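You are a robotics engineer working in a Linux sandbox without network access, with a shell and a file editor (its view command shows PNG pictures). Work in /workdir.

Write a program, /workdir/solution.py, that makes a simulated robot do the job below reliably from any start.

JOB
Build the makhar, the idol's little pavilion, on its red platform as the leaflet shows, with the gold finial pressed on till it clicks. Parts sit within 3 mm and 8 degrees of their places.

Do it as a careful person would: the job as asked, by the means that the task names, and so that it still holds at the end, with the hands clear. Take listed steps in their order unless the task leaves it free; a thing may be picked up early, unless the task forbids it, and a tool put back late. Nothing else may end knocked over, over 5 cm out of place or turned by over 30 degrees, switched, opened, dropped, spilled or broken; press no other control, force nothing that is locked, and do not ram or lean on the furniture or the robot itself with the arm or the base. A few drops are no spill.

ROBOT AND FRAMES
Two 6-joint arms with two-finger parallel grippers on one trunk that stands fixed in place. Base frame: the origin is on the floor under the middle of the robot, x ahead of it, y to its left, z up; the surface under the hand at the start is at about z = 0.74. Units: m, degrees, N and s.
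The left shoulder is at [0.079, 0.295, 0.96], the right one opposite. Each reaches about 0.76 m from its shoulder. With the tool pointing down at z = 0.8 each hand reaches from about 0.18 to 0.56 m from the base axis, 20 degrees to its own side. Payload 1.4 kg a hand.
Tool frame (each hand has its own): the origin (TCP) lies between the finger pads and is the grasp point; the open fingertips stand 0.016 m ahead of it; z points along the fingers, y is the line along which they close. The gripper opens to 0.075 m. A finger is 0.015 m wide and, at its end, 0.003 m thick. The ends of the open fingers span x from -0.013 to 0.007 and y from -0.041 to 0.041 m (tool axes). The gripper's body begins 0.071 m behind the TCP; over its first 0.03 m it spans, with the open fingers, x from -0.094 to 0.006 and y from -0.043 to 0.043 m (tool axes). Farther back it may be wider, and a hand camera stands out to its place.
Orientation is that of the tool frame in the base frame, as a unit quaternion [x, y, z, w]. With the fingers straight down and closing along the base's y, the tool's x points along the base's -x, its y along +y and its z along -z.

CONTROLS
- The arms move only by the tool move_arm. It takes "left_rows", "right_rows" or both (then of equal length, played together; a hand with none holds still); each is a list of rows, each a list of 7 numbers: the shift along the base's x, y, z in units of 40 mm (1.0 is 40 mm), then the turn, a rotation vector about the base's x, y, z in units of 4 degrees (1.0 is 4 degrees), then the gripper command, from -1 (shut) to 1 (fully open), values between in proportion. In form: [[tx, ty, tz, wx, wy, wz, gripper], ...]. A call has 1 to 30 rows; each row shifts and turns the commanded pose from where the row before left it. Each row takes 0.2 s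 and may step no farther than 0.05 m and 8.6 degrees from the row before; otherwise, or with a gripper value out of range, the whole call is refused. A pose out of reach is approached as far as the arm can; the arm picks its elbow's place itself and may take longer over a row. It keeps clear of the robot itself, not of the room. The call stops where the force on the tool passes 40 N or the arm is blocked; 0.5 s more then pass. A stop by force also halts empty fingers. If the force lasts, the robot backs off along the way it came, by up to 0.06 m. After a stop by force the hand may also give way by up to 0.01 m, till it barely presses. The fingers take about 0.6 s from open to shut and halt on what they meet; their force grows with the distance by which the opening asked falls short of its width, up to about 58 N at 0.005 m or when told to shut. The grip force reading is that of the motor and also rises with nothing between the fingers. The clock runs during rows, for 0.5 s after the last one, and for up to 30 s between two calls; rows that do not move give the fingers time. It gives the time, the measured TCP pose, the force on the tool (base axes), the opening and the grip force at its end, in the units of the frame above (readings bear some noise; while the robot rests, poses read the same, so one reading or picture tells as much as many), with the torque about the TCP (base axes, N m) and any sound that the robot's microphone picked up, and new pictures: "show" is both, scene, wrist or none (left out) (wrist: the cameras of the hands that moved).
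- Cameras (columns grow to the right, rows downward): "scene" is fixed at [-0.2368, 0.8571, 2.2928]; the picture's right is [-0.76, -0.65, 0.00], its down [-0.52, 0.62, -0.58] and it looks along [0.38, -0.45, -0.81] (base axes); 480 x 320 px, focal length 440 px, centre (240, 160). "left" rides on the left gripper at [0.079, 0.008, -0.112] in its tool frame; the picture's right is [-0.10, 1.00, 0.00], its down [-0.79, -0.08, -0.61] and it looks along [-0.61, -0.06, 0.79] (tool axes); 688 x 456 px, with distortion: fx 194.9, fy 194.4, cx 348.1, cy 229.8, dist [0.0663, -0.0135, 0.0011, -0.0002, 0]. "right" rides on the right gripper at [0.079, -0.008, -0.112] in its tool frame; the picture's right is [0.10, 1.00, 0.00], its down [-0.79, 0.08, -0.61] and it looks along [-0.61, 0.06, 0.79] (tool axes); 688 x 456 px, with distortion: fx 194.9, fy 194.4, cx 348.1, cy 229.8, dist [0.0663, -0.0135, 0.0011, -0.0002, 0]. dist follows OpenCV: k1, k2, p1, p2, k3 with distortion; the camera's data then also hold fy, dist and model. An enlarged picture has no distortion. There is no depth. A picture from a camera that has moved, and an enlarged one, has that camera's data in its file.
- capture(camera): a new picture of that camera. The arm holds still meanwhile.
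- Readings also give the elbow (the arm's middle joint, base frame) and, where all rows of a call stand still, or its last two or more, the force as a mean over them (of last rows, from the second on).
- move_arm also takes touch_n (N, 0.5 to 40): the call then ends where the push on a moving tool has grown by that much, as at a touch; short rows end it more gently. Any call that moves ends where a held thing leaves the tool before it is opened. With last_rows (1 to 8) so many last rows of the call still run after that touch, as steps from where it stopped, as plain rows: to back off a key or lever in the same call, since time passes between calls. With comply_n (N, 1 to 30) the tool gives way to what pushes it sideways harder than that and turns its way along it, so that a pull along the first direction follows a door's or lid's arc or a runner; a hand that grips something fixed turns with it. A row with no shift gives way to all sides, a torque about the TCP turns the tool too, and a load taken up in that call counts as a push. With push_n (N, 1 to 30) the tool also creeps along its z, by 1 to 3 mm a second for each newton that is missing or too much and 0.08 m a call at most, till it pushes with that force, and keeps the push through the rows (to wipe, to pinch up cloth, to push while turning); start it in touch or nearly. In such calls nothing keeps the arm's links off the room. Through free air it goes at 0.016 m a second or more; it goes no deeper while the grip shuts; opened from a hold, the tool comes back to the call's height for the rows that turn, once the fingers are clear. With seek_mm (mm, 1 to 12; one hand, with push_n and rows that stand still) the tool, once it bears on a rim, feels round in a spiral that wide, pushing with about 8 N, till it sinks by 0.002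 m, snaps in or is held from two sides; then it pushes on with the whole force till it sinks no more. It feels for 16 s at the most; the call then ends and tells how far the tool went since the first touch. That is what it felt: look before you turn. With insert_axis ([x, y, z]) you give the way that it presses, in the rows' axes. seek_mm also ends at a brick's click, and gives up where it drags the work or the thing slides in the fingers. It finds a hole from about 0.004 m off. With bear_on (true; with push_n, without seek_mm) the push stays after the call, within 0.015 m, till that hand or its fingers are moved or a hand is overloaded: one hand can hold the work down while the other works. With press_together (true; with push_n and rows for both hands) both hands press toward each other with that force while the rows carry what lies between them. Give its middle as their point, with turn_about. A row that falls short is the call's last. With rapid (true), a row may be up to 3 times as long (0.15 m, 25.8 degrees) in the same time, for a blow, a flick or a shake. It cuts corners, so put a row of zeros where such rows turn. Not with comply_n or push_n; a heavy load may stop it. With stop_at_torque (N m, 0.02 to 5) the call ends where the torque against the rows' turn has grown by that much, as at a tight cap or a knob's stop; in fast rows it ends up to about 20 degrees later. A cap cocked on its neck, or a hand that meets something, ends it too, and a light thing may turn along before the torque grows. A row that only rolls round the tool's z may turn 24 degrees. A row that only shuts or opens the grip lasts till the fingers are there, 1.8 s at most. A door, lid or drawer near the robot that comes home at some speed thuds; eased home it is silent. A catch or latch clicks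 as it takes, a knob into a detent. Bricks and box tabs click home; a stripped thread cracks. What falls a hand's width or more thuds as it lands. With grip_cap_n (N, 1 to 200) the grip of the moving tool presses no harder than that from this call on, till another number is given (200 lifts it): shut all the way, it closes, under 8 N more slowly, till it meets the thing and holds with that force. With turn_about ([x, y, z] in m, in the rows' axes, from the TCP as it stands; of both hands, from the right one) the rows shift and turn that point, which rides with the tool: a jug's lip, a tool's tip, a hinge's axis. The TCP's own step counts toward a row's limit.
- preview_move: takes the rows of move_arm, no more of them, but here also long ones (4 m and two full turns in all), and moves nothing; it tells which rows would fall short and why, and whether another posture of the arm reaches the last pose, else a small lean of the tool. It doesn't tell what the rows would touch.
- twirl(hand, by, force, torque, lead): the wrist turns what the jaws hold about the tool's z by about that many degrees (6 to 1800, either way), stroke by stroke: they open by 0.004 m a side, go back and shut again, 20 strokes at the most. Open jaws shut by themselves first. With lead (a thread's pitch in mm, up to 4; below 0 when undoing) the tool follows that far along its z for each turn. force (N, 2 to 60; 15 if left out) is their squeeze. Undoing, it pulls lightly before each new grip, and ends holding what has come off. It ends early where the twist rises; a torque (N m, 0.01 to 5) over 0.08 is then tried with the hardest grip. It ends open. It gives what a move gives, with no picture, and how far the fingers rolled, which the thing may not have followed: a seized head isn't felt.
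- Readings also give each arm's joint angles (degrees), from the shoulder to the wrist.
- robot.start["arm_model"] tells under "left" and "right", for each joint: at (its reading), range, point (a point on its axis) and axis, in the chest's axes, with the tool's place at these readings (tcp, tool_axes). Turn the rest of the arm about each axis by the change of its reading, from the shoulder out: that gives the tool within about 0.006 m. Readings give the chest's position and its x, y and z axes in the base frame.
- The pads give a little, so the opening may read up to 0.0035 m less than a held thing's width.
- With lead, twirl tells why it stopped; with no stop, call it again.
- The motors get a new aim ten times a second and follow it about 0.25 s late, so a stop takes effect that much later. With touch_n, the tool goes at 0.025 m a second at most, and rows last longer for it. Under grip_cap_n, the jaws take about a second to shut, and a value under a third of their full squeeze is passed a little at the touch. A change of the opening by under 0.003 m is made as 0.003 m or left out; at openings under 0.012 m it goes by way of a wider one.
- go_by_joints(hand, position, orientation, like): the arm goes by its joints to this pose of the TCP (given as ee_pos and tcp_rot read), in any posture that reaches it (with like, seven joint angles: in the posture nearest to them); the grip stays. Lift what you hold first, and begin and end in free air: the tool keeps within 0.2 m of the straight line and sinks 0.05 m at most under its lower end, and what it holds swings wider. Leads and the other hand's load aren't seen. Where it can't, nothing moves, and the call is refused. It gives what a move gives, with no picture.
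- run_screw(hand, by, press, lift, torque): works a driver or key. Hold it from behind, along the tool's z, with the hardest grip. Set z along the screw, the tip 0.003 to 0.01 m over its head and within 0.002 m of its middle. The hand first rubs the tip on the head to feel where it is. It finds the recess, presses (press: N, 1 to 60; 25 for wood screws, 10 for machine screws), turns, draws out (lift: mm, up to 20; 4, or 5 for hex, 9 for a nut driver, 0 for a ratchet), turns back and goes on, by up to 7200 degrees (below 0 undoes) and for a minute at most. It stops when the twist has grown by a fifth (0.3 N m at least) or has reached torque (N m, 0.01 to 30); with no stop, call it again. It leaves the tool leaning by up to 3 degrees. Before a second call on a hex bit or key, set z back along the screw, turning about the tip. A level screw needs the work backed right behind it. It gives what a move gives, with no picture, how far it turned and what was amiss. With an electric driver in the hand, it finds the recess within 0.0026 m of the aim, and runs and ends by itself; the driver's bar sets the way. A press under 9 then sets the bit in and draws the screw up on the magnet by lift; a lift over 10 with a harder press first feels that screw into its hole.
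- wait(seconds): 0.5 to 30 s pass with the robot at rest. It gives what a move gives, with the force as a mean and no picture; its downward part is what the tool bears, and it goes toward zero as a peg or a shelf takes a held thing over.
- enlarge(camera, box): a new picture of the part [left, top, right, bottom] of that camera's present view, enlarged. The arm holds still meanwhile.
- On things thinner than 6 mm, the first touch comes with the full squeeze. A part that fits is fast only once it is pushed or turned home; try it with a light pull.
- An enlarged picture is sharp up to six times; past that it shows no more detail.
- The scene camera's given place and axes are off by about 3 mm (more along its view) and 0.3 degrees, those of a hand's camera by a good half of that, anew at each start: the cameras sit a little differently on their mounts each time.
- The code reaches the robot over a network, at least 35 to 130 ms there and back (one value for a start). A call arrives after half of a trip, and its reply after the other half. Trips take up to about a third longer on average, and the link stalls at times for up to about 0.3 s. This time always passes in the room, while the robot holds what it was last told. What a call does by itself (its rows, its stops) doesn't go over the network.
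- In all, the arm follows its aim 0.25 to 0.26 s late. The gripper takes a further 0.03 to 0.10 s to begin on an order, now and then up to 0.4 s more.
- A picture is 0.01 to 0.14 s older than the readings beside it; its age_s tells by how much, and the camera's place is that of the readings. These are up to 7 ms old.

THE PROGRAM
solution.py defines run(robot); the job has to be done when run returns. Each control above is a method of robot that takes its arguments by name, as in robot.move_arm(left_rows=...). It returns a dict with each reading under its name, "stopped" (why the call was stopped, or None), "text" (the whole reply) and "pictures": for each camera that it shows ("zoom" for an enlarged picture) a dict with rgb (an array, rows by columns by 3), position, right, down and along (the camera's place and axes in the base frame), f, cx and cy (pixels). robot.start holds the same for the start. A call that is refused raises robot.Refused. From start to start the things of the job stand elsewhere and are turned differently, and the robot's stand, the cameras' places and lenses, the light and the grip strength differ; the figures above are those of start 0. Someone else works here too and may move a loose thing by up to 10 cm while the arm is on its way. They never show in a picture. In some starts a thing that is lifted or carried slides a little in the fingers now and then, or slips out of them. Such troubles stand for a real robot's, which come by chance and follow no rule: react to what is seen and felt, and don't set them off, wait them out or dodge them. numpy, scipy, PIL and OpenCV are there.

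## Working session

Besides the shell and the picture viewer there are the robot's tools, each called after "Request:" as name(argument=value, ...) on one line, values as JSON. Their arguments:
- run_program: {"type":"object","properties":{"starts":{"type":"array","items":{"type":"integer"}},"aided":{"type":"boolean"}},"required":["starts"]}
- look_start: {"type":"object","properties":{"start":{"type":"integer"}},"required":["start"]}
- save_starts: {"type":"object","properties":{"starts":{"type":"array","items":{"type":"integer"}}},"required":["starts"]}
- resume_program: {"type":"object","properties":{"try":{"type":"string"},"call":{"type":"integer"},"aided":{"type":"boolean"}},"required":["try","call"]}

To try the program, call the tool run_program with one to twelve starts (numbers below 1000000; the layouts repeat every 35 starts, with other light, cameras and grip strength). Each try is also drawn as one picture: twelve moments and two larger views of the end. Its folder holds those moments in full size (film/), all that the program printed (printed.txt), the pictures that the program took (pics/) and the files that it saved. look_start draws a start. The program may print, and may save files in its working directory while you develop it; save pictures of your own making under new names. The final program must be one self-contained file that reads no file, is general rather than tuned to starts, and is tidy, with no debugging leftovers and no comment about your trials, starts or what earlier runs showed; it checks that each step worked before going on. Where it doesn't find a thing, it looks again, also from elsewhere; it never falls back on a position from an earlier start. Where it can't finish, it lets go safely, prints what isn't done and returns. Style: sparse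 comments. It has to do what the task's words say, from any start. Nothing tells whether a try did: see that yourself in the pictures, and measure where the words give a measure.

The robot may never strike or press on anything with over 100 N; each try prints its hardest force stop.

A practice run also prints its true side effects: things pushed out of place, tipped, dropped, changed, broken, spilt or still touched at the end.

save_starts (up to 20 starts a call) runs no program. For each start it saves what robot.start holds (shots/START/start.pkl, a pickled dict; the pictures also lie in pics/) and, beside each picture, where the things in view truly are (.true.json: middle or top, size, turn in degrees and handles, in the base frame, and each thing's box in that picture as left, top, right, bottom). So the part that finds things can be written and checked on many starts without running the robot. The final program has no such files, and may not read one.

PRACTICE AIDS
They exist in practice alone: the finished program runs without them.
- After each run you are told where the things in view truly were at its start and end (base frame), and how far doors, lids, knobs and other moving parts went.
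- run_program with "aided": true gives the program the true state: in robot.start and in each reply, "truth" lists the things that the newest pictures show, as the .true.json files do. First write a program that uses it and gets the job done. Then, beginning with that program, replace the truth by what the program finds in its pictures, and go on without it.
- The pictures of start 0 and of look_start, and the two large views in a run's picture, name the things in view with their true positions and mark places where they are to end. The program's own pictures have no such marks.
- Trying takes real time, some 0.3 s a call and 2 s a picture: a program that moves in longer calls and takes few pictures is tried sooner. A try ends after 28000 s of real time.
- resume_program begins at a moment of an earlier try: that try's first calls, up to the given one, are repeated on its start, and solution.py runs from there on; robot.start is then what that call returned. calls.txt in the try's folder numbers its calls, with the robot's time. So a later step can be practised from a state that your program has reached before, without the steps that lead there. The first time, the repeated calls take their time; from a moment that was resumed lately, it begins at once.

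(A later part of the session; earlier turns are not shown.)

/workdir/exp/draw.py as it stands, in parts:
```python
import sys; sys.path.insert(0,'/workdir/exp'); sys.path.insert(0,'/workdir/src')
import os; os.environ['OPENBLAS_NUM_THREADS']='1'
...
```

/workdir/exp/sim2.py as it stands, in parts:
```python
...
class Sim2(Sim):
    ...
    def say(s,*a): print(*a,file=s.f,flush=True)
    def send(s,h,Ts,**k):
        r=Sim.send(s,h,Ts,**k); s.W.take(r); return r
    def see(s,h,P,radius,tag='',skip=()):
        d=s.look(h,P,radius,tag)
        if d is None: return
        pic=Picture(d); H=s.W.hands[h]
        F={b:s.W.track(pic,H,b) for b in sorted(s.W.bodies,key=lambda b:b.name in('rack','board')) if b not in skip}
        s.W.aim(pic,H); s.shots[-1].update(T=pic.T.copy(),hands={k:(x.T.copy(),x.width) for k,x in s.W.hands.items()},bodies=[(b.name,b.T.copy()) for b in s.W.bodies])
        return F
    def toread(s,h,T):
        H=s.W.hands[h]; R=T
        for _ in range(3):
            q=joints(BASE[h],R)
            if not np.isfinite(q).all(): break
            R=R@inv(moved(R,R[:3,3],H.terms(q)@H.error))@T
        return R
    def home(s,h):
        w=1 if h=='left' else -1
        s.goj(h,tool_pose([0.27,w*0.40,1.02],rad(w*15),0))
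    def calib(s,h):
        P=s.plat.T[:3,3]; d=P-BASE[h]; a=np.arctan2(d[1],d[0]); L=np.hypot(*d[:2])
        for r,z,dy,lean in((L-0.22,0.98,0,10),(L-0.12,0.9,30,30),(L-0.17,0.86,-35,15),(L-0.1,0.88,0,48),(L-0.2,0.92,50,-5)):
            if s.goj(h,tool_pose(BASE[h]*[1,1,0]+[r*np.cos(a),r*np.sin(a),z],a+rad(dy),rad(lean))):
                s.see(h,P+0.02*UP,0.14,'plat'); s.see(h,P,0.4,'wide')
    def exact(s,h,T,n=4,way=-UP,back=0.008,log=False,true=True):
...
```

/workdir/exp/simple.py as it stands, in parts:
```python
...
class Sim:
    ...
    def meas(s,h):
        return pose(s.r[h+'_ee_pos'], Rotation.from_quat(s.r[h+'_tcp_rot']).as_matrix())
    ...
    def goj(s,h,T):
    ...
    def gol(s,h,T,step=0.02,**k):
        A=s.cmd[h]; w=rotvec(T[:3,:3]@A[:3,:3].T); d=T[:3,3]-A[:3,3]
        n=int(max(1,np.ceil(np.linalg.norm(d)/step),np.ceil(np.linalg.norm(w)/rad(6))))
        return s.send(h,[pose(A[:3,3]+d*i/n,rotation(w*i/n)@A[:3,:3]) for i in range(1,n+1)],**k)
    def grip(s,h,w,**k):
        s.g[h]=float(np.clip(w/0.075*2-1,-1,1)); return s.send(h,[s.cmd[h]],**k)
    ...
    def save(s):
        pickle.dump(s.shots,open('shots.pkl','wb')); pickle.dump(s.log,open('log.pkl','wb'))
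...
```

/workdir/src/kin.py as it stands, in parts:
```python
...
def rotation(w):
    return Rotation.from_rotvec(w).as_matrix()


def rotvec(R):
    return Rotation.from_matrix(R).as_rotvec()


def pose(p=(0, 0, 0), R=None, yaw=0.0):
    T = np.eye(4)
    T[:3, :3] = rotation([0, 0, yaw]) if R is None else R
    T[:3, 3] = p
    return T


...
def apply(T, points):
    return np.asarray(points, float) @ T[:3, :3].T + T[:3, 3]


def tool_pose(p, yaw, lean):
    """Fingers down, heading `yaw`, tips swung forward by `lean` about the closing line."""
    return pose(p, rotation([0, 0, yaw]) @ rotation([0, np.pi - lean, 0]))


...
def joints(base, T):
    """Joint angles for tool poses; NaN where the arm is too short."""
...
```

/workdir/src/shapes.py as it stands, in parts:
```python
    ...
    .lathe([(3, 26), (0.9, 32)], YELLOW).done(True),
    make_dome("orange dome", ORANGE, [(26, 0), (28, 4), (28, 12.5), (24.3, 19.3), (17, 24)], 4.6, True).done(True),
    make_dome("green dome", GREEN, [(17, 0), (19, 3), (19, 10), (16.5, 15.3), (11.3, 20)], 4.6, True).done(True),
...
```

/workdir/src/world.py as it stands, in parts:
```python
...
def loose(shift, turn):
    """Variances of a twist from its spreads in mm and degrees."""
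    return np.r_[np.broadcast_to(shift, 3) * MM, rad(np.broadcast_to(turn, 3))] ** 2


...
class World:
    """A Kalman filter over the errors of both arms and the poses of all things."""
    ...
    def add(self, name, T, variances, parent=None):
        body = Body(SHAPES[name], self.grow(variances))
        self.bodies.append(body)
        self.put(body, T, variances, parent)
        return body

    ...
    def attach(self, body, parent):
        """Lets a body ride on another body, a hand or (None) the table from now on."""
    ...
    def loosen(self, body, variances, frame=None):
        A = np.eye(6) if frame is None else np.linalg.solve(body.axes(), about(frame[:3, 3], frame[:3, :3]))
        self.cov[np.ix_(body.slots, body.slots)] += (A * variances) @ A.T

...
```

Request:
run_program(starts=[19,8], aided=true)

```text
start 19: the program ran to its end; ended at 107 s after 85 calls; force stops 0; side effects: none; picture: runs/009_start19/film.png
truly, at the start (base frame, m): red platform middle [0.524, -0.09, 0.759], turned -101.0 degrees; yellow seat middle [0.353, 0.09, 0.761], turned -90.0 degrees; green back panel middle [0.483, -0.485, 0.812], turned 0.0 degrees; green railing middle [0.438, -0.275, 0.779], turned -90.0 degrees; green railing middle [0.438, -0.375, 0.779], turned -90.0 degrees; cream pillar middle [0.61, -0.495, 0.859], turned -90.0 degrees; cream pillar middle [0.61, -0.415, 0.859], turned -90.0 degrees; cream pillar middle [0.61, -0.335, 0.859], turned -90.0 degrees; cream pillar middle [0.61, -0.255, 0.859], turned -90.0 degrees; red beam middle [0.334, -0.325, 0.766], turned -90.0 degrees; orange arch middle [0.493, -0.33, 0.783], turned -90.0 degrees; red beam middle [0.388, -0.325, 0.766], turned -90.0 degrees; orange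 arch middle [0.582, -0.323, 0.778], turned -90.0 degrees; red roof middle [0.543, 0.165, 0.794], turned -90.0 degrees; yellow corner dome middle [0.276, 0.374, 0.752], turned 19.0 degrees; yellow corner dome middle [0.423, 0.386, 0.752], turned -15.0 degrees
truly, at the end (base frame, m): red platform middle [0.524, -0.091, 0.759], turned -101.0 degrees; yellow seat middle [0.353, 0.09, 0.761], turned -90.0 degrees; green back panel middle [0.483, -0.485, 0.812], turned 0.0 degrees; green railing middle [0.438, -0.275, 0.779], turned -90.0 degrees; green railing middle [0.438, -0.375, 0.779], turned -90.0 degrees; cream pillar middle [0.61, -0.495, 0.859], turned -90.0 degrees; cream pillar middle [0.61, -0.415, 0.859], turned -90.0 degrees; cream pillar middle [0.61, -0.335, 0.859], turned -90.0 degrees; cream pillar middle [0.61, -0.255, 0.859], turned -90.0 degrees; red beam middle [0.334, -0.325, 0.766], turned -90.0 degrees; orange arch middle [0.493, -0.33, 0.783], turned -90.0 degrees; red beam middle [0.388, -0.325, 0.766], turned -90.0 degrees; orange arch middle [0.582, -0.323, 0.778], turned -90.0 degrees; red roof middle [0.543, 0.165, 0.794], turned -90.0 degrees; yellow corner dome middle [0.276, 0.374, 0.752], turned 19.0 degrees; yellow corner dome middle [0.423, 0.386, 0.752], turned -15.0 degrees
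STOP stopped in row 3 (left hand): the force on the tool changed by as much as was asked; the commanded pose now lies on the row's line, as far along as the tool got

start 8: the program ran to its end; ended at 104 s after 85 calls; force stops 0; side effects: none; picture: runs/009_start8/film.png
truly, at the start (base frame, m): red platform middle [0.551, 0.115, 0.759], turned -86.0 degrees; yellow seat middle [0.328, 0.291, 0.761], turned -136.0 degrees; green back panel middle [0.483, -0.285, 0.812], turned 0.0 degrees; green railing middle [0.438, -0.075, 0.779], turned -90.0 degrees; green railing middle [0.438, -0.175, 0.779], turned -90.0 degrees; cream pillar middle [0.61, -0.295, 0.859], turned -90.0 degrees; cream pillar middle [0.61, -0.215, 0.859], turned -90.0 degrees; cream pillar middle [0.61, -0.135, 0.859], turned -90.0 degrees; cream pillar middle [0.61, -0.055, 0.859], turned -90.0 degrees; red beam middle [0.334, -0.125, 0.766], turned -90.0 degrees; orange arch middle [0.493, -0.13, 0.783], turned -90.0 degrees; red beam middle [0.388, -0.125, 0.766], turned -90.0 degrees; orange arch middle [0.549, -0.13, 0.783], turned -90.0 degrees; red roof middle [0.544, 0.425, 0.794], turned -93.0 degrees; yellow corner dome middle [0.402, 0.592, 0.75], turned 20.0 degrees; yellow corner dome middle [0.522, 0.572, 0.756], turned -5.0 degrees
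truly, at the end (base frame, m): red platform middle [0.55, 0.115, 0.759], turned -86.0 degrees; yellow seat middle [0.328, 0.291, 0.761], turned -136.0 degrees; green back panel middle [0.483, -0.285, 0.812], turned 0.0 degrees; green railing middle [0.438, -0.075, 0.779], turned -90.0 degrees; green railing middle [0.438, -0.175, 0.779], turned -90.0 degrees; cream pillar middle [0.61, -0.295, 0.859], turned -90.0 degrees; cream pillar middle [0.61, -0.215, 0.859], turned -90.0 degrees; cream pillar middle [0.61, -0.135, 0.859], turned -90.0 degrees; cream pillar middle [0.61, -0.055, 0.859], turned -90.0 degrees; red beam middle [0.334, -0.125, 0.766], turned -90.0 degrees; orange arch middle [0.493, -0.13, 0.783], turned -90.0 degrees; red beam middle [0.388, -0.125, 0.766], turned -90.0 degrees; orange arch middle [0.549, -0.13, 0.783], turned -90.0 degrees; red roof middle [0.544, 0.425, 0.794], turned -93.0 degrees; yellow corner dome middle [0.402, 0.592, 0.75], turned 20.0 degrees; yellow corner dome middle [0.522, 0.572, 0.756], turned -5.0 degrees
STOP stopped in row 3 (left hand): the force on the tool changed by as much as was asked; the commanded pose now lies on the row's line, as far along as the tool got
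```

```bash
cd /workdir && cat runs/009_start8/out.txt; echo; grep -v '^  it\|^  down' runs/009_start19/out.txt | grep -v '^left_\|^right_'
```

```text
servo [0.42, 0.15, 0.9]
  it 0 [-0.7 -3.5  3.8] [ 0.16  0.3   0.43 -0.42  0.68  0.56] off [ 0.16  0.3   0.43 -0.42  0.68  0.56] [ 1  1  1 -1  1  1]
  it 1 [ 0.1 -0.2  0.5] [ 0.14 -0.05  0.19 -0.18 -0.25 -0.11] off [ 0.3   0.25  0.62 -0.6   0.43  0.45] [ 1  1  1 -1  1  1]
  it 2 [ 0.5 -0.4  0.3] [-0.01 -0.09  0.2  -0.07  0.1  -0.11] off [ 0.3   0.16  0.82 -0.67  0.53  0.34] [ 1  1  1 -1  1  1]
  it 3 [-0.5  0.4 -0.8] [ 0.   -0.12 -0.01 -0.1  -0.09  0.1 ] off [ 0.3   0.04  0.81 -0.77  0.44  0.44] [ 1  1  1 -1  1  1]
  it 4 [ 0.   0.7 -0.7] [-0.11 -0.06 -0.08  0.04  0.01  0.11] off [ 0.19 -0.02  0.73 -0.73  0.45  0.55] [ 1  1  1 -1  1  1]
  down [-0.4  1.1 -3.1]
  down [-0.1  0.8 -5.8]
  down [-0.1  1.6 -9.5]
  down [  0.    1.2 -12.7]
servo [0.55, 0.05, 0.98]
  it 0 [ 0.3 -2.2  3. ] [ 0.08 -0.33  1.26 -1.05  0.23  0.52] off [ 0.08 -0.33  1.26 -1.05  0.23  0.52] [ 1  1  1 -1  1  1]
  it 1 [-0.8 -0.7 -3.6] [ 0.11 -0.19 -0.37  0.28 -0.02 -0.06] off [ 0.19 -0.52  0.89 -0.77  0.21  0.46] [ 1  1  1 -1  1  1]
  it 2 [-0.7  0.  -0.2] [-0.    0.13 -0.24  0.1   0.14 -0.12] off [ 0.19 -0.39  0.65 -0.67  0.35  0.33] [ 1  1  1 -1  1  1]
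  it 3 [-0.1 -0.2  2.8] [-0.02  0.17  0.28 -0.3   0.1   0.21] off [ 0.17 -0.22  0.93 -0.97  0.45  0.54] [ 1  1  1 -1  1  1]
  it 4 [0.2 0.3 1. ] [ 0.04  0.25 -0.34  0.42 -0.24 -0.04] off [ 0.21  0.03  0.6  -0.55  0.21  0.5 ] [ 1  1  1 -1  1  1]
  down [ 0.5  0.2 -1.1]
  down [-0.1  0.8 -5.1]
  down [ 0.   0.3 -7. ]
  down [ 0.1  0.6 -9. ]
servo [0.35, 0.3, 0.88]
  it 0 [ 1.8 -2.5  3.4] [ 0.25 -0.01  0.77 -0.81  0.41  0.71] off [ 0.25 -0.01  0.77 -0.81  0.41  0.71] [ 1  1  1 -1  1  1]
  it 1 [-1.4 -1.5 -0.2] [ 0.11  0.05 -0.18 -0.12  0.26 -0.  ] off [ 0.36  0.04  0.59 -0.93  0.67  0.71] [ 1  1  1 -1  1  1]
  it 2 [ 0.3 -0.3  0.3] [ 0.1   0.05  0.03  0.02 -0.05 -0.01] off [ 0.46  0.09  0.62 -0.91  0.62  0.7 ] [ 1  1  1 -1  1  1]
  it 3 [0.2 0.3 0.6] [-0.06  0.11  0.02  0.03  0.05 -0.27] off [ 0.4   0.2   0.64 -0.88  0.67  0.43] [ 1  1  1 -1  1  1]
  it 4 [0.1 0.  0.8] [-0.03  0.11  0.06 -0.17  0.    0.43] off [ 0.37  0.31  0.7  -1.05  0.67  0.87] [ 1  1  1 -1  1  1]
  down [ 0.6  0.5 -2.1]
  down [ 1.2  0.7 -5.7]
  down [ 0.2  0.8 -9.5]
  down [  0.8   0.8 -14.4]
press [ -2.8    0.86 -10.67] est [ 2.86 -0.62  6.56] true [ 3.05 -0.79  6.52] [0.08 0.03 0.04] [1.8, -0.5, 2.0] None
press [ -2.1    1.56 -10.47] est [ 2.17 -1.31  2.37] true [ 2.22 -1.62  2.48] [0.1  0.06 0.03] [0.9, -0.3, 1.9] None
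press [-1.2   1.46 -9.37] est [ 1.28 -1.22 -2.69] true [ 0.95 -1.27 -2.72] [0.15 0.12 0.06] [1.0, -0.1, 2.1] None
press [ -2.8    2.26 -10.47] est [ 2.87 -2.   -5.62] true [ 2.77 -2.51 -5.48] [0.09 0.07 0.04] [-0.7, 0.1, 2.2] None
press [ -4.2    2.66 -14.37] est [ 4.25 -2.39 -5.74] true [ 4.46 -3.   -5.38] [0.06 0.06 0.01] [0.5, 0.2, 2.2] None
press [ -5.2    3.16 -18.07] est [ 5.23 -2.88 -6.07] true [ 5.5  -3.07 -5.58] [0.06 0.02 0.03] [-0.1, 1.5, 5.0] None
press [ -6.9    4.06 -21.67] est [ 6.92 -3.77 -6.5 ] true [ 7.04 -3.95 -5.85] [0.04 0.01 0.04] [-2.4, 2.0, 5.7] None
press [ -9.2    4.86 -25.67] est [ 9.2  -4.54 -6.54] true [ 9.43 -5.08 -5.67] [0.02 0.01 0.01] [-1.3, 1.6, 6.4] None
press [-11.     5.76 -29.57] est [10.99 -5.43 -6.67] true [11.33 -5.73 -5.52] [0.05 0.03 0.01] [-1.7, 0.8, 8.4] None
before touch [ 5.75 -1.55 11.72]
time_s: 87.9
left_ee_pos: [0.5209, 0.11, 0.7885]
left_tcp_rot: [0.141, 0.959, -0.044, 0.241]
left_ft_force: [0.3, 0.1, -0.9]
left_torque: [-0.04, 0.03, 0.03]
left_width: 0.0
left_finger_force: 40.3
left_joint angles: [22.5, 44.5, 0.0, 89.6, 17.6, 91.8, 5.4]
left_elbow: [0.2491, 0.221, 1.148]
right_ee_pos: [0.2697, -0.403, 1.0179]
right_tcp_rot: [0.125, 0.992, -0.005, 0.001]
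right_ft_force: [-0.6,  [-4.26  0.92 -1.62]
after touch [ 4.03 -1.13 10.95]
peg 0.0096 55.7
drag [-18.08   3.83  -9.52] [8.7, -2.6, 0.3] 0.0096 None

servo [0.42, 0.15, 0.9]
servo [0.55, 0.05, 0.98]
servo [0.35, 0.3, 0.88]
press [ -0.84   2.1  -12.59] est [ 1.11 -1.64  8.27] true [ 1.31 -1.79  8.27] [0.04 0.   0.05] [0.0, 0.1, 1.7] None
press [ -0.84   2.   -12.39] est [ 1.12 -1.51  4.06] true [ 1.17 -1.32  4.12] [ 0.04 -0.02  0.03] [-1.2, 1.1, 2.6] None
press [ -1.54   2.8  -13.69] est [ 1.82 -2.29  1.36] true [ 1.93 -2.09  1.34] [0.08 0.   0.06] [0.9, -1.1, 1.1] None
press [ -1.24   2.4  -12.99] est [ 1.53 -1.86 -3.35] true [ 1.3  -1.78 -3.36] [ 0.06 -0.    0.02] [-1.3, 0.6, 2.5] None
press [ -2.24   3.8  -16.89] est [ 2.44 -3.19 -3.7 ] true [ 2.69 -3.34 -3.34] [ 0.06 -0.02  0.05] [2.1, -1.1, 4.4] None
press [ -2.44   3.7  -20.39] est [ 2.71 -3.14 -3.95] true [ 2.77 -3.42 -3.39] [ 0.06 -0.03  0.06] [-1.5, 0.9, 4.7] None
press [ -3.04   4.2  -24.19] est [ 3.29 -3.63 -4.15] true [ 3.52 -3.56 -3.7 ] [ 0.05 -0.    0.04] [1.0, -0.2, 5.1] None
press [ -4.04   4.9  -28.39] est [ 4.27 -4.33 -3.95] true [ 4.48 -4.48 -3.25] [ 0.02 -0.04  0.05] [-1.3, 2.1, 6.3] None
press [ -5.34   6.2  -32.09] est [ 5.55 -5.6  -4.26] true [ 5.93 -5.81 -3.09] [-0.   -0.07  0.04] [-1.5, 1.0, 7.0] None
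before touch [ 2.46 -0.99 11.83]
time_s: 89.9
after touch [ 1.11 -0.37 12.64]
peg 0.0097 56.9
drag [-17.88   2.73 -13.28] [13.0, -9.8, 1.1] 0.0097 None
```

```bash
cd /workdir && cat > solution.py <<'E'
import sys
sys.path.insert(0,'/workdir/exp')
from sim2 import *
def run(robot):
    s=Sim2(robot); h='left'; H=s.W.hands[h]; P=s.plat.T[:3,3].copy(); B=BASE[h]
    def rep(tag):
        s.say(tag,s.r['time_s'],(s.cmd[h][:3,3]-s.meas(h)[:3,3])*1000,deg(joints(B,s.cmd[h])-joints(B,s.meas(h))),s.r[h+'_ft_force'])
    def waits(ts):
        for t in ts: s.r=robot.wait(seconds=t); rep('   wait')
    try:
        if P[1]>0:
            T=tool_pose([0.52,0.15,0.87],rad(-20),rad(30)); s.goj(h,pose(0.04*UP)@T); rep('goj'); waits([0.5,1,3])
            s.gol(h,T); rep('down40'); waits([0.5,0.5,1,3])
            for k in range(3): s.send(h,[T]); rep('   still')
            s.gol(h,pose(0.04*UP)@T); rep('up40')
            for k in range(3): s.send(h,[s.cmd[h]]); rep('   still')
            s.send(h,[s.cmd[h]]*10); rep('   still10')
            s.gol(h,T,0.002); rep('slowdown40'); waits([0.5,1])
            for d in([0,0,-1],[1,0,0],[0,1,0],[0,0,1],[-1,0,0]):
                for k in range(8): s.gol(h,pose(np.array(d)*0.001)@s.cmd[h]); rep('step%s'%d)
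                waits([2])
            for k in range(3):
                s.gol(h,pose(0.02*UP)@T); s.send(h,[pose(z*MM*UP)@T for z in(20,20,15,10,6,3,1,0,0,0)]); rep('repeat'); waits([1])
        else:
            s.home('right'); s.calib(h); s.grip(h,0.04)
            yaw=rotvec(s.plat.T[:3,:3])[2]+np.pi/2
            T=tool_pose(apply(s.plat.T,[0,0.005,0.0335]),yaw,rad(35))@pose([0.002,0,-0.011])
            s.goj(h,s.toread(h,pose(0.03*UP)@T)); s.see(h,P,0.15); s.gol(h,s.toread(h,pose(0.008*UP)@T)); s.exact(h,T,3)
            r=s.grip(h,0); s.say('peg',r[h+'_width'],r[h+'_finger_force']); s.gol(h,s.meas(h)); rep('sync')
            for k in range(10):
                r=s.gol(h,pose([-0.012,0,0])@s.cmd[h],0.004); rep('drag')
                if r['stopped'] or np.linalg.norm(s.cmd[h][:3,3]-s.meas(h)[:3,3])>0.045: break
            s.gol(h,s.meas(h)); rep('sync')
            s.grip(h,0.04); s.gol(h,pose(0.08*UP)@s.cmd[h])
    finally: s.save()
E
```

```text
(no output)
```

Request:
run_program(starts=[19,8], aided=true)

```text
start 19: the program ran to its end; ended at 47 s after 38 calls; force stops 0; side effects: none; picture: runs/010_start19/film.png
truly, at the start (base frame, m): red platform middle [0.524, -0.09, 0.759], turned -101.0 degrees; yellow seat middle [0.353, 0.09, 0.761], turned -90.0 degrees; green back panel middle [0.483, -0.485, 0.812], turned 0.0 degrees; green railing middle [0.438, -0.275, 0.779], turned -90.0 degrees; green railing middle [0.438, -0.375, 0.779], turned -90.0 degrees; cream pillar middle [0.61, -0.495, 0.859], turned -90.0 degrees; cream pillar middle [0.61, -0.415, 0.859], turned -90.0 degrees; cream pillar middle [0.61, -0.335, 0.859], turned -90.0 degrees; cream pillar middle [0.61, -0.255, 0.859], turned -90.0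 degrees; red beam middle [0.334, -0.325, 0.766], turned -90.0 degrees; orange arch middle [0.493, -0.33, 0.783], turned -90.0 degrees; red beam middle [0.388, -0.325, 0.766], turned -90.0 degrees; orange arch middle [0.582, -0.323, 0.778], turned -90.0 degrees; red roof middle [0.543, 0.165, 0.794], turned -90.0 degrees; yellow corner dome middle [0.276, 0.374, 0.752], turned 19.0 degrees; yellow corner dome middle [0.423, 0.386, 0.752], turned -15.0 degrees
truly, at the end (base frame, m): red platform middle [0.425, -0.087, 0.759], turned -99.0 degrees; yellow seat middle [0.353, 0.09, 0.761], turned -90.0 degrees; green back panel middle [0.483, -0.485, 0.812], turned 0.0 degrees; green railing middle [0.438, -0.275, 0.779], turned -90.0 degrees; green railing middle [0.438, -0.375, 0.779], turned -90.0 degrees; cream pillar middle [0.61, -0.495, 0.859], turned -90.0 degrees; cream pillar middle [0.61, -0.415, 0.859], turned -90.0 degrees; cream pillar middle [0.61, -0.335, 0.859], turned -90.0 degrees; cream pillar middle [0.61, -0.255, 0.859], turned -90.0 degrees; red beam middle [0.334, -0.325, 0.766], turned -90.0 degrees; orange arch middle [0.493, -0.33, 0.783], turned -90.0 degrees; red beam middle [0.388, -0.325, 0.766], turned -90.0 degrees; orange arch middle [0.582, -0.323, 0.778], turned -90.0 degrees; red roof middle [0.543, 0.165, 0.794], turned -90.0 degrees; yellow corner dome middle [0.276, 0.374, 0.752], turned 19.0 degrees; yellow corner dome middle [0.423, 0.386, 0.752], turned -15.0 degrees

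start 8: the program ran to its end; ended at 94 s after 74 calls; force stops 0; side effects: none; picture: runs/010_start8/film.png
truly, at the start (base frame, m): red platform middle [0.551, 0.115, 0.759], turned -86.0 degrees; yellow seat middle [0.328, 0.291, 0.761], turned -136.0 degrees; green back panel middle [0.483, -0.285, 0.812], turned 0.0 degrees; green railing middle [0.438, -0.075, 0.779], turned -90.0 degrees; green railing middle [0.438, -0.175, 0.779], turned -90.0 degrees; cream pillar middle [0.61, -0.295, 0.859], turned -90.0 degrees; cream pillar middle [0.61, -0.215, 0.859], turned -90.0 degrees; cream pillar middle [0.61, -0.135, 0.859], turned -90.0 degrees; cream pillar middle [0.61, -0.055, 0.859], turned -90.0 degrees; red beam middle [0.334, -0.125, 0.766], turned -90.0 degrees; orange arch middle [0.493, -0.13, 0.783], turned -90.0 degrees; red beam middle [0.388, -0.125, 0.766], turned -90.0 degrees; orange arch middle [0.549, -0.13, 0.783], turned -90.0 degrees; red roof middle [0.544, 0.425, 0.794], turned -93.0 degrees; yellow corner dome middle [0.402, 0.592, 0.75], turned 20.0 degrees; yellow corner dome middle [0.522, 0.572, 0.756], turned -5.0 degrees
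truly, at the end (base frame, m): red platform middle [0.551, 0.115, 0.759], turned -86.0 degrees; yellow seat middle [0.328, 0.291, 0.761], turned -136.0 degrees; green back panel middle [0.483, -0.285, 0.812], turned 0.0 degrees; green railing middle [0.438, -0.075, 0.779], turned -90.0 degrees; green railing middle [0.438, -0.175, 0.779], turned -90.0 degrees; cream pillar middle [0.61, -0.295, 0.859], turned -90.0 degrees; cream pillar middle [0.61, -0.215, 0.859], turned -90.0 degrees; cream pillar middle [0.61, -0.135, 0.859], turned -90.0 degrees; cream pillar middle [0.61, -0.055, 0.859], turned -90.0 degrees; red beam middle [0.334, -0.125, 0.766], turned -90.0 degrees; orange arch middle [0.493, -0.13, 0.783], turned -90.0 degrees; red beam middle [0.388, -0.125, 0.766], turned -90.0 degrees; orange arch middle [0.549, -0.13, 0.783], turned -90.0 degrees; red roof middle [0.544, 0.425, 0.794], turned -93.0 degrees; yellow corner dome middle [0.402, 0.592, 0.75], turned 20.0 degrees; yellow corner dome middle [0.522, 0.572, 0.756], turned -5.0 degrees
```

```bash
cd /workdir && cat runs/010_start8/out.txt runs/010_start19/out.txt
```

```text
goj 2.6 [ 5.  -4.2 -0.1] [-0.18  0.82 -1.03 -0.43 -0.48  0.53] [-4.8, 1.4, -0.2]
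   wait 3.7 [ 4.9 -4.2 -0.1] [-0.18  0.8  -1.   -0.45 -0.47  0.53] [-4.8, 2.0, -0.6]
   wait 5.3 [ 4.8 -4.1 -0.2] [-0.17  0.89 -1.15 -0.25 -0.46  0.41] [-5.5, 2.2, -0.7]
   wait 8.9 [ 4.6 -3.8 -0.3] [-0.14  0.83 -1.04 -0.3  -0.48  0.44] [-4.1, 1.5, -0.7]
down40 10.1 [-1.8 -2.1 -8.8] [-0.21  0.82  0.61 -0.85 -0.38  0.47] [3.9, -1.5, 2.4]
   wait 11.3 [-1.3 -1.3 -8.6] [-0.09  0.85  0.51 -0.79 -0.41  0.46] [0.1, 0.0, 1.4]
   wait 12.4 [-1.3 -1.3 -8.5] [-0.09  0.84  0.5  -0.77 -0.41  0.46] [1.8, 0.3, 2.1]
   wait 13.9 [-1.2 -1.2 -8.3] [-0.08  0.84  0.45 -0.72 -0.42  0.48] [-0.1, -0.3, 1.0]
   wait 17.5 [-1.  -1.2 -7.8] [-0.08  0.77  0.49 -0.79 -0.41  0.48] [0.4, -0.6, 2.4]
   still 18.3 [-1.  -1.1 -7.7] [-0.06  0.75  0.48 -0.78 -0.41  0.49] [0.1, 0.0, 2.2]
   still 19.1 [-1.  -1.1 -7.6] [-0.06  0.75  0.47 -0.76 -0.41  0.49] [0.5, -0.3, 1.9]
   still 19.9 [-0.9 -1.1 -7.6] [-0.06  0.77  0.44 -0.75 -0.41  0.5 ] [0.2, 0.6, 1.3]
up40 21.1 [ 2.2 -2.1 11.4] [-0.04 -0.65 -1.35  1.13 -0.45  0.44] [5.5, -0.9, -2.0]
   still 21.9 [ 2.1 -2.1 11.5] [-0.04 -0.68 -1.34  1.14 -0.45  0.44] [1.2, -1.2, -1.9]
   still 22.7 [ 2.1 -2.1 11.4] [-0.04 -0.67 -1.32  1.12 -0.45  0.44] [0.7, 0.0, -2.2]
   still 23.5 [ 2.  -2.  11.3] [-0.04 -0.69 -1.26  1.09 -0.46  0.44] [1.6, 0.2, -2.9]
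   still10 26.1 [ 1.9 -1.9 11. ] [-0.02 -0.62 -1.35  1.2  -0.48  0.45] [0.6, -0.5, -1.7]
slowdown40 30.9 [-1.9 -1.2 -8.5] [-0.06  0.7   0.73 -0.88 -0.51  0.35] [-0.9, 0.1, 1.2]
   wait 32.0 [-2.  -1.5 -8.4] [-0.1   0.69  0.72 -0.86 -0.49  0.32] [-0.1, -0.2, 1.4]
   wait 33.6 [-1.9 -1.5 -8.3] [-0.1   0.7   0.68 -0.83 -0.49  0.32] [-0.5, 0.4, 2.0]
step[0, 0, -1] 34.4 [-1.8 -1.1 -8.6] [-0.04  0.81  0.55 -0.7  -0.54  0.37] [-0.1, -0.1, 1.7]
step[0, 0, -1] 35.2 [-1.8 -1.  -9.3] [-0.03  0.77  0.81 -1.03 -0.52  0.38] [-0.9, -0.1, 1.9]
step[0, 0, -1] 36.0 [-2.3 -0.6 -8.8] [ 0.    0.72  0.72 -0.76 -0.55  0.39] [0.8, 0.3, 3.1]
step[0, 0, -1] 36.8 [-2.  -1.3 -9.4] [-0.07  0.85  0.67 -0.86 -0.52  0.34] [0.5, 0.1, 1.2]
step[0, 0, -1] 37.5 [-1.9 -0.9 -8.6] [-0.02  0.71  0.74 -0.9  -0.53  0.39] [-0.4, -0.6, 2.1]
step[0, 0, -1] 38.3 [-1.9 -1.4 -8.6] [-0.08  0.83  0.51 -0.69 -0.52  0.33] [0.2, 0.3, 2.3]
step[0, 0, -1] 39.1 [-1.4 -1.7 -7.6] [-0.1   0.88  0.19 -0.42 -0.51  0.32] [0.0, -0.5, 2.4]
step[0, 0, -1] 40.0 [-1.3 -1.4 -8.4] [-0.06  0.86  0.45 -0.77 -0.51  0.35] [0.4, -0.5, 0.9]
   wait 42.5 [-1.1 -1.3 -8.2] [-0.04  0.88  0.38 -0.72 -0.49  0.26] [-0.4, 0.5, 2.9]
step[1, 0, 0] 43.3 [-0.1 -1.8 -6.9] [-0.07  0.93  0.01 -0.51 -0.46  0.24] [-1.0, -0.4, 1.9]
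step[1, 0, 0] 44.1 [ 1.1 -2.  -4.9] [-0.07  0.78 -0.1  -0.6  -0.45  0.38] [-2.5, 0.4, 1.3]
step[1, 0, 0] 44.9 [ 2.4 -2.2 -3.4] [-0.05  0.86 -0.55 -0.33 -0.44  0.4 ] [-3.5, 0.4, 0.1]
step[1, 0, 0] 45.7 [ 3.  -2.5 -2.2] [-0.06  0.91 -0.92 -0.01 -0.44  0.39] [-6.0, 0.0, 0.5]
step[1, 0, 0] 46.5 [ 4.  -2.3 -2.3] [ 0.01  1.1  -1.22  0.09 -0.47  0.45] [-5.0, 1.4, 0.5]
step[1, 0, 0] 47.3 [ 3.1 -1.8 -2.4] [ 0.03  0.9  -0.86 -0.07 -0.45  0.36] [-6.5, 1.3, 0.2]
step[1, 0, 0] 48.1 [ 2.3 -1.7 -3.1] [ 0.02  0.94 -0.85  0.09 -0.48  0.35] [-5.8, 2.3, 0.0]
step[1, 0, 0] 48.9 [ 1.7 -1.2 -3.8] [ 0.07  1.03 -0.92  0.33 -0.56  0.48] [-6.3, 2.6, -0.6]
   wait 51.5 [ 1.5 -1.2 -4. ] [ 0.07  1.01 -0.83  0.26 -0.56  0.47] [-6.0, 1.8, -0.1]
step[0, 1, 0] 52.3 [ 1.5 -0.4 -3.6] [ 0.16  0.92 -0.78  0.3  -0.57  0.44] [-4.4, 1.0, 0.0]
step[0, 1, 0] 53.1 [ 1.4  0.3 -3.7] [ 0.2   0.87 -0.68  0.26 -0.45  0.4 ] [-3.4, 0.2, 0.0]
step[0, 1, 0] 53.9 [ 1.2  1.1 -3.4] [ 0.29  0.76 -0.57  0.26 -0.5   0.48] [-2.9, 0.3, 0.7]
step[0, 1, 0] 54.7 [ 0.9  1.3 -3.6] [ 0.3   0.7  -0.43  0.18 -0.5   0.49] [-1.9, 1.3, 0.7]
step[0, 1, 0] 55.5 [ 0.5  1.2 -3.9] [ 0.28  0.65 -0.28  0.08 -0.49  0.46] [-1.2, 0.1, 0.8]
step[0, 1, 0] 56.3 [ 0.3  1.5 -3.5] [ 0.31  0.56 -0.23  0.12 -0.5   0.49] [-2.0, -0.4, 1.2]
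step[0, 1, 0] 57.1 [ 0.   1.4 -3.7] [ 0.28  0.53 -0.12  0.05 -0.49  0.47] [0.0, -1.3, 1.0]
step[0, 1, 0] 57.9 [-0.5  1.3 -3.4] [ 0.25  0.41 -0.    0.05 -0.47  0.44] [-0.3, -0.6, 1.4]
   wait 60.5 [-0.5  1.2 -3.3] [ 0.24  0.41 -0.02  0.07 -0.47  0.43] [0.3, -0.1, 0.3]
step[0, 0, 1] 61.3 [-0.5  1.1 -2.3] [ 0.23  0.34 -0.15  0.27 -0.46  0.42] [-0.1, -0.8, -0.1]
step[0, 0, 1] 62.1 [-0.5  1.1 -1.4] [ 0.23  0.27 -0.26  0.44 -0.46  0.42] [-0.2, -0.3, -0.2]
step[0, 0, 1] 62.9 [-0.5  1.  -0.5] [ 0.21  0.21 -0.38  0.62 -0.46  0.41] [-1.4, 0.0, -0.3]
step[0, 0, 1] 63.7 [-0.4  1.   0.4] [ 0.22  0.17 -0.52  0.81 -0.46  0.41] [-1.9, -0.5, 0.3]
step[0, 0, 1] 64.5 [-0.1  0.8  1.5] [ 0.24  0.07 -0.58  0.84 -0.57  0.41] [-3.1, 0.0, -0.9]
step[0, 0, 1] 65.3 [0.7 0.5 2.6] [ 0.22  0.   -0.67  0.77 -0.53  0.4 ] [-3.0, 0.9, -2.1]
step[0, 0, 1] 66.0 [0.7 0.5 3.5] [ 0.22 -0.06 -0.78  0.95 -0.53  0.4 ] [-2.4, 0.7, -0.1]
step[0, 0, 1] 66.8 [1.  0.2 4.6] [ 0.2  -0.08 -1.    1.16 -0.52  0.39] [-2.9, 0.2, -1.3]
   wait 69.4 [0.8 0.2 4.3] [ 0.19 -0.08 -0.94  1.13 -0.51  0.37] [-3.6, 0.3, -1.8]
step[-1, 0, 0] 70.4 [-0.2  0.2  4.1] [ 0.15 -0.27 -0.59  0.96 -0.49  0.34] [-1.2, -1.4, -1.1]
step[-1, 0, 0] 71.2 [-1.4  0.1  4. ] [ 0.1  -0.5  -0.19  0.79 -0.46  0.29] [2.1, -0.4, -0.1]
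step[-1, 0, 0] 72.0 [-2.4  0.   3.9] [ 0.05 -0.71  0.18  0.61 -0.48  0.37] [2.2, -1.6, -1.9]
step[-1, 0, 0] 72.8 [-3.3  0.3  4.1] [ 0.05 -0.91  0.44  0.57 -0.44  0.25] [2.5, -1.0, -1.6]
step[-1, 0, 0] 73.6 [-3.4  0.   4.6] [-0.04 -1.04  0.59  0.43 -0.25  0.11] [5.5, -1.9, -0.9]
step[-1, 0, 0] 74.4 [-2.4  0.6  5.1] [ 0.07 -1.    0.43  0.43 -0.26  0.1 ] [5.8, -2.4, 0.1]
step[-1, 0, 0] 75.2 [-3.3  0.6  5.3] [ 0.03 -1.2   0.7   0.36 -0.24  0.07] [5.7, -1.6, -0.5]
step[-1, 0, 0] 76.0 [-2.5 -0.4  5.4] [-0.03 -1.15  0.68  0.11 -0.32  0.1 ] [8.7, -1.7, -0.4]
   wait 78.6 [-2.2 -0.2  5.6] [ 0.01 -1.12  0.57  0.18 -0.34  0.13] [4.8, -1.3, -0.1]
repeat 82.2 [-0.6 -2.3 -3.4] [-0.26  0.35  0.23 -0.48  0.08 -0.51] [2.0, 0.0, 1.3]
   wait 83.8 [-0.5 -2.3 -3.3] [-0.26  0.28  0.35 -0.64  0.09 -0.51] [2.3, 0.2, 0.8]
repeat 87.4 [-0.4 -1.8 -3.9] [-0.24  0.32  0.43 -0.74  0.19 -0.46] [0.3, 0.2, 2.2]
   wait 88.9 [-0.4 -1.7 -3.8] [-0.23  0.3   0.42 -0.72  0.19 -0.45] [-0.2, 0.1, 1.4]
repeat 92.5 [ 0.1 -1.6 -3. ] [-0.2   0.34  0.17 -0.51  0.17 -0.42] [1.6, 0.3, 1.0]
   wait 94.1 [ 0.2 -1.6 -2.9] [-0.19  0.36  0.12 -0.48  0.17 -0.42] [2.7, -0.3, 1.4]
peg 0.0097 56.7
sync 30.5 [ 0.2  0.1 -0.5] [ 0.02  0.07 -0.02 -0.06 -0.01  0.02] [-7.6, 7.7, 1.4]
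drag 31.9 [-9.4  2.1 -1.3] [-0.47 -0.8   1.24  1.32  0.14 -0.67] [9.0, -7.5, -1.1]
drag 33.3 [-14.3   0.8  -1.1] [-0.72 -1.06  1.4   1.97 -0.6  -0.42] [10.3, -6.4, -0.7]
drag 34.6 [-15.6  -0.9  -1.2] [-0.89 -0.96  1.19  2.05 -0.89 -0.3 ] [8.5, -5.2, -0.5]
drag 36.0 [-16.6  -1.2  -1. ] [-0.98 -1.11  1.43  1.88 -1.03 -0.19] [8.5, -6.1, -1.3]
drag 37.4 [-16.8  -1.7  -1.1] [-1.   -1.1   1.45  1.71 -1.22 -0.25] [11.2, -8.2, -1.4]
drag 38.8 [-17.3  -1.8  -0.9] [-1.02 -1.12  1.41  1.78 -1.43 -0.21] [6.0, -3.3, -2.2]
drag 40.1 [-17.5  -1.7  -1.1] [-1.08 -1.14  1.52  1.57 -1.4  -0.12] [9.4, -8.0, -1.0]
drag 41.5 [-17.4  -1.8  -0.9] [-1.08 -1.02  1.18  1.86 -1.49 -0.17] [8.4, -5.9, -0.7]
drag 42.9 [-16.5  -1.7  -0.7] [-0.99 -0.95  1.01  1.83 -1.66 -0.1 ] [7.2, -4.7, -1.1]
drag 44.2 [-16.6  -1.5  -0.8] [-1.04 -0.98  1.12  1.65 -1.59 -0.12] [6.5, -4.3, -0.7]
sync 45.0 [-1.3 -0.8  0.4] [-0.07 -0.13  0.08  0.05 -0.34  0.08] [0.6, -0.1, 0.2]
```

```bash
cd /workdir
cat > solution.py <<'E'
import sys
sys.path.insert(0,'/workdir/exp')
from sim2 import *
def run(robot):
    s=Sim2(robot); h='left'; H=s.W.hands[h]; P=s.plat.T[:3,3].copy(); B=BASE[h]
    def rep(tag):
        s.say(tag,s.r['time_s'],(s.cmd[h][:3,3]-s.meas(h)[:3,3])*1000,deg(joints(B,s.cmd[h])-joints(B,s.meas(h))))
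    try:
        if P[1]>0.1:
            T=tool_pose([0.52,0.15,0.87],rad(-20),rad(30)); Z=lambda *zs:[pose(z*MM*UP)@T for z in zs]
            s.goj(h,pose(0.04*UP)@T); s.send(h,Z(20,0))
            for n in(0,1,2,4,8,16):
                s.send(h,Z(20,40,*[40]*n)); rep('up%d'%n); s.send(h,Z(20,0,*[0]*n)); rep('down%d'%n)
            for d in(10,20,30,60):
                for k in range(2):
                    s.send(h,Z(d/2,d)); rep('upd%d'%d); s.send(h,Z(d/2,0)); rep('downd%d'%d)
            for k in range(6):
                s.send(h,Z(*[-0.5*(k+1)]*8)); rep('tiny')
        else:
            s.home('right'); s.calib('left'); s.home('left'); s.calib('right')
            def show(h,b,T,w,tag,zs=0.0):
                o='left' if h=='right' else 'right'; sg=1 if h=='left' else -1; H=s.W.hands[h]
                s.grip(h,w); top=T.copy(); top[2,3]=max(0.93,T[2,3]+0.06); s.goj(h,s.toread(h,top)); s.see(h,b.centre,0.12)
                s.gol(h,s.toread(h,pose(0.03*UP)@T)); s.see(h,b.centre,0.1); s.exact(h,T,2)
                r=s.grip(h,0); s.say(tag,r[h+'_width'],r[h+'_finger_force']); s.W.loosen(b,loose(1,1)); s.see(h,b.centre,0.08,'grip'); T1=H.T.copy(); s.W.attach(b,H)
                s.gol(h,s.toread(h,top)); s.W.loosen(b,loose(1,1)); s.see(h,b.centre,0.08,'held')
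                G=inv(b.local); yaw=np.arctan2(T[1,1],T[0,1])-np.pi/2
                for tilt in(0,35):
                    R=rotation([0,0,-sg*rad(55)])@rotation([0,-rad(tilt),0])@rotation([0,0,-yaw])@(T1@b.local)[:3,:3]
                    s.goj(h,s.toread(h,pose([0.36,sg*0.02,1.06],R)@G))
                    s.goj(o,tool_pose([0.35,-sg*0.05,1.09],sg*rad(75),rad(70)))
                    s.see(o,b.T[:3,3]+zs*UP,0.035,'under'); s.see(o,b.T[:3,3]+zs*UP,0.08,'under2')
                s.home(o); s.goj(h,s.toread(h,top)); s.see(h,T1[:3,3],0.15); s.gol(h,s.toread(h,pose(0.03*UP)@T1)); s.see(h,T1[:3,3],0.15)
                s.exact(h,pose(0.014*UP)@T1,3); s.gol(h,pose(-0.024*UP)@s.cmd[h],0.003); s.say('  back',(H.T[:3,3]-T1[:3,3])*1000)
                s.grip(h,w); s.W.attach(b,None); s.gol(h,s.toread(h,top)); s.home(h)
            b=s.parts[8]; show('right',b,tool_pose(b.T[:3,3]+0.045*UP,rad(90),0),0.025,'railing')
            b=s.parts[6]; show('right',b,tool_pose(b.T[:3,3]+0.012*UP,rad(90),0),0.04,'beam')
            b=s.seat; a=(rotvec(b.T[:3,:3])[2]+rad(45))%rad(90)-rad(45); show('left',b,tool_pose(b.T[:3,3]+0.02*UP,a+rad(90),0),0.07,'seat')
            for n,p,w,yaw in(('orange dome',[0.358,0.325,0.752],0.074,90),('corner dome',[0.356,0.489,0.752],0.04,60)):
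                b=s.W.add(n,pose(p),loose([4,4,.2],.1)); s.grip('left',0.075); s.goj('left',tool_pose(np.array(p)+[0.02,0,0.12],0,0)); s.see('left',b.centre,0.2); s.see('left',b.centre,0.06)
                show('left',b,tool_pose(b.T[:3,3]+0.019*UP,rad(yaw),0),w,n)
    finally: s.save()
E
```

```text
(no output)
```

Request:
run_program(starts=[13,8], aided=true)

```text
start 13: the program ran to its end; ended at 291 s after 190 calls; force stops 0; side effects: none; picture: runs/011_start13/film.png
truly, at the start (base frame, m): red platform middle [0.527, 0.056, 0.759], turned -88.0 degrees; yellow seat middle [0.353, 0.24, 0.761], turned -90.0 degrees; green back panel middle [0.483, -0.335, 0.812], turned 0.0 degrees; green railing middle [0.438, -0.125, 0.779], turned -90.0 degrees; green railing middle [0.438, -0.225, 0.779], turned -90.0 degrees; cream pillar middle [0.61, -0.345, 0.859], turned -90.0 degrees; cream pillar middle [0.61, -0.265, 0.859], turned -90.0 degrees; cream pillar middle [0.61, -0.185, 0.859], turned -90.0 degrees; cream pillar middle [0.61, -0.105, 0.859], turned -90.0 degrees; red beam middle [0.334, -0.175, 0.766], turned -90.0 degrees; orange arch middle [0.493, -0.18, 0.783], turned -90.0 degrees; red beam middle [0.388, -0.175, 0.766], turned -90.0 degrees; orange arch middle [0.549, -0.18, 0.783], turned -90.0 degrees; red roof middle [0.543, 0.315, 0.794], turned -90.0 degrees; yellow corner dome middle [0.354, 0.487, 0.768], turned 0.0 degrees; yellow corner dome middle [0.51, 0.558, 0.756], turned -109.0 degrees
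truly, at the end (base frame, m): red platform middle [0.527, 0.056, 0.759], turned -88.0 degrees; yellow seat middle [0.353, 0.24, 0.761], turned -90.0 degrees; green back panel middle [0.483, -0.335, 0.812], turned 0.0 degrees; green railing middle [0.438, -0.125, 0.779], turned -90.0 degrees; green railing middle [0.438, -0.225, 0.779], turned -90.0 degrees; cream pillar middle [0.61, -0.345, 0.859], turned -90.0 degrees; cream pillar middle [0.61, -0.265, 0.859], turned -90.0 degrees; cream pillar middle [0.61, -0.185, 0.859], turned -90.0 degrees; cream pillar middle [0.61, -0.105, 0.859], turned -90.0 degrees; red beam middle [0.333, -0.175, 0.766], turned -90.0 degrees; orange arch middle [0.493, -0.18, 0.783], turned -90.0 degrees; red beam middle [0.388, -0.175, 0.766], turned -90.0 degrees; orange arch middle [0.549, -0.18, 0.783], turned -90.0 degrees; red roof middle [0.543, 0.315, 0.794], turned -90.0 degrees; yellow corner dome middle [0.353, 0.486, 0.768], turned 0.0 degrees; yellow corner dome middle [0.51, 0.558, 0.756], turned -109.0 degrees
unreachable [ 0.36 -0.02  1.1 ] [ 44.  nan  nan  nan   0. -11.]
unreachable [ 0.36 -0.02  1.07] [ 44.  nan  nan  nan  -0. -11.]
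unreachable [0.36 0.02 1.08] [-44.  nan  nan  nan   0.  11.]
unreachable [0.36 0.02 1.08] [-44.  nan  nan  nan   0.  11.]
unreachable [0.36 0.02 1.08] [-44.  nan  nan  nan  -0.  11.]

start 8: the program ran to its end; ended at 57 s after 36 calls; force stops 0; side effects: none; picture: runs/011_start8/film.png
truly, at the start (base frame, m): red platform middle [0.551, 0.115, 0.759], turned -86.0 degrees; yellow seat middle [0.328, 0.291, 0.761], turned -136.0 degrees; green back panel middle [0.483, -0.285, 0.812], turned 0.0 degrees; green railing middle [0.438, -0.075, 0.779], turned -90.0 degrees; green railing middle [0.438, -0.175, 0.779], turned -90.0 degrees; cream pillar middle [0.61, -0.295, 0.859], turned -90.0 degrees; cream pillar middle [0.61, -0.215, 0.859], turned -90.0 degrees; cream pillar middle [0.61, -0.135, 0.859], turned -90.0 degrees; cream pillar middle [0.61, -0.055, 0.859], turned -90.0 degrees; red beam middle [0.334, -0.125, 0.766], turned -90.0 degrees; orange arch middle [0.493, -0.13, 0.783], turned -90.0 degrees; red beam middle [0.388, -0.125, 0.766], turned -90.0 degrees; orange arch middle [0.549, -0.13, 0.783], turned -90.0 degrees; red roof middle [0.544, 0.425, 0.794], turned -93.0 degrees; yellow corner dome middle [0.402, 0.592, 0.75], turned 20.0 degrees; yellow corner dome middle [0.522, 0.572, 0.756], turned -5.0 degrees
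truly, at the end (base frame, m): red platform middle [0.551, 0.115, 0.759], turned -86.0 degrees; yellow seat middle [0.328, 0.291, 0.761], turned -136.0 degrees; green back panel middle [0.483, -0.285, 0.812], turned 0.0 degrees; green railing middle [0.438, -0.075, 0.779], turned -90.0 degrees; green railing middle [0.438, -0.175, 0.779], turned -90.0 degrees; cream pillar middle [0.61, -0.295, 0.859], turned -90.0 degrees; cream pillar middle [0.61, -0.215, 0.859], turned -90.0 degrees; cream pillar middle [0.61, -0.135, 0.859], turned -90.0 degrees; cream pillar middle [0.61, -0.055, 0.859], turned -90.0 degrees; red beam middle [0.334, -0.125, 0.766], turned -90.0 degrees; orange arch middle [0.493, -0.13, 0.783], turned -90.0 degrees; red beam middle [0.388, -0.125, 0.766], turned -90.0 degrees; orange arch middle [0.549, -0.13, 0.783], turned -90.0 degrees; red roof middle [0.544, 0.425, 0.794], turned -93.0 degrees; yellow corner dome middle [0.402, 0.592, 0.75], turned 20.0 degrees; yellow corner dome middle [0.522, 0.572, 0.756], turned -5.0 degrees
```

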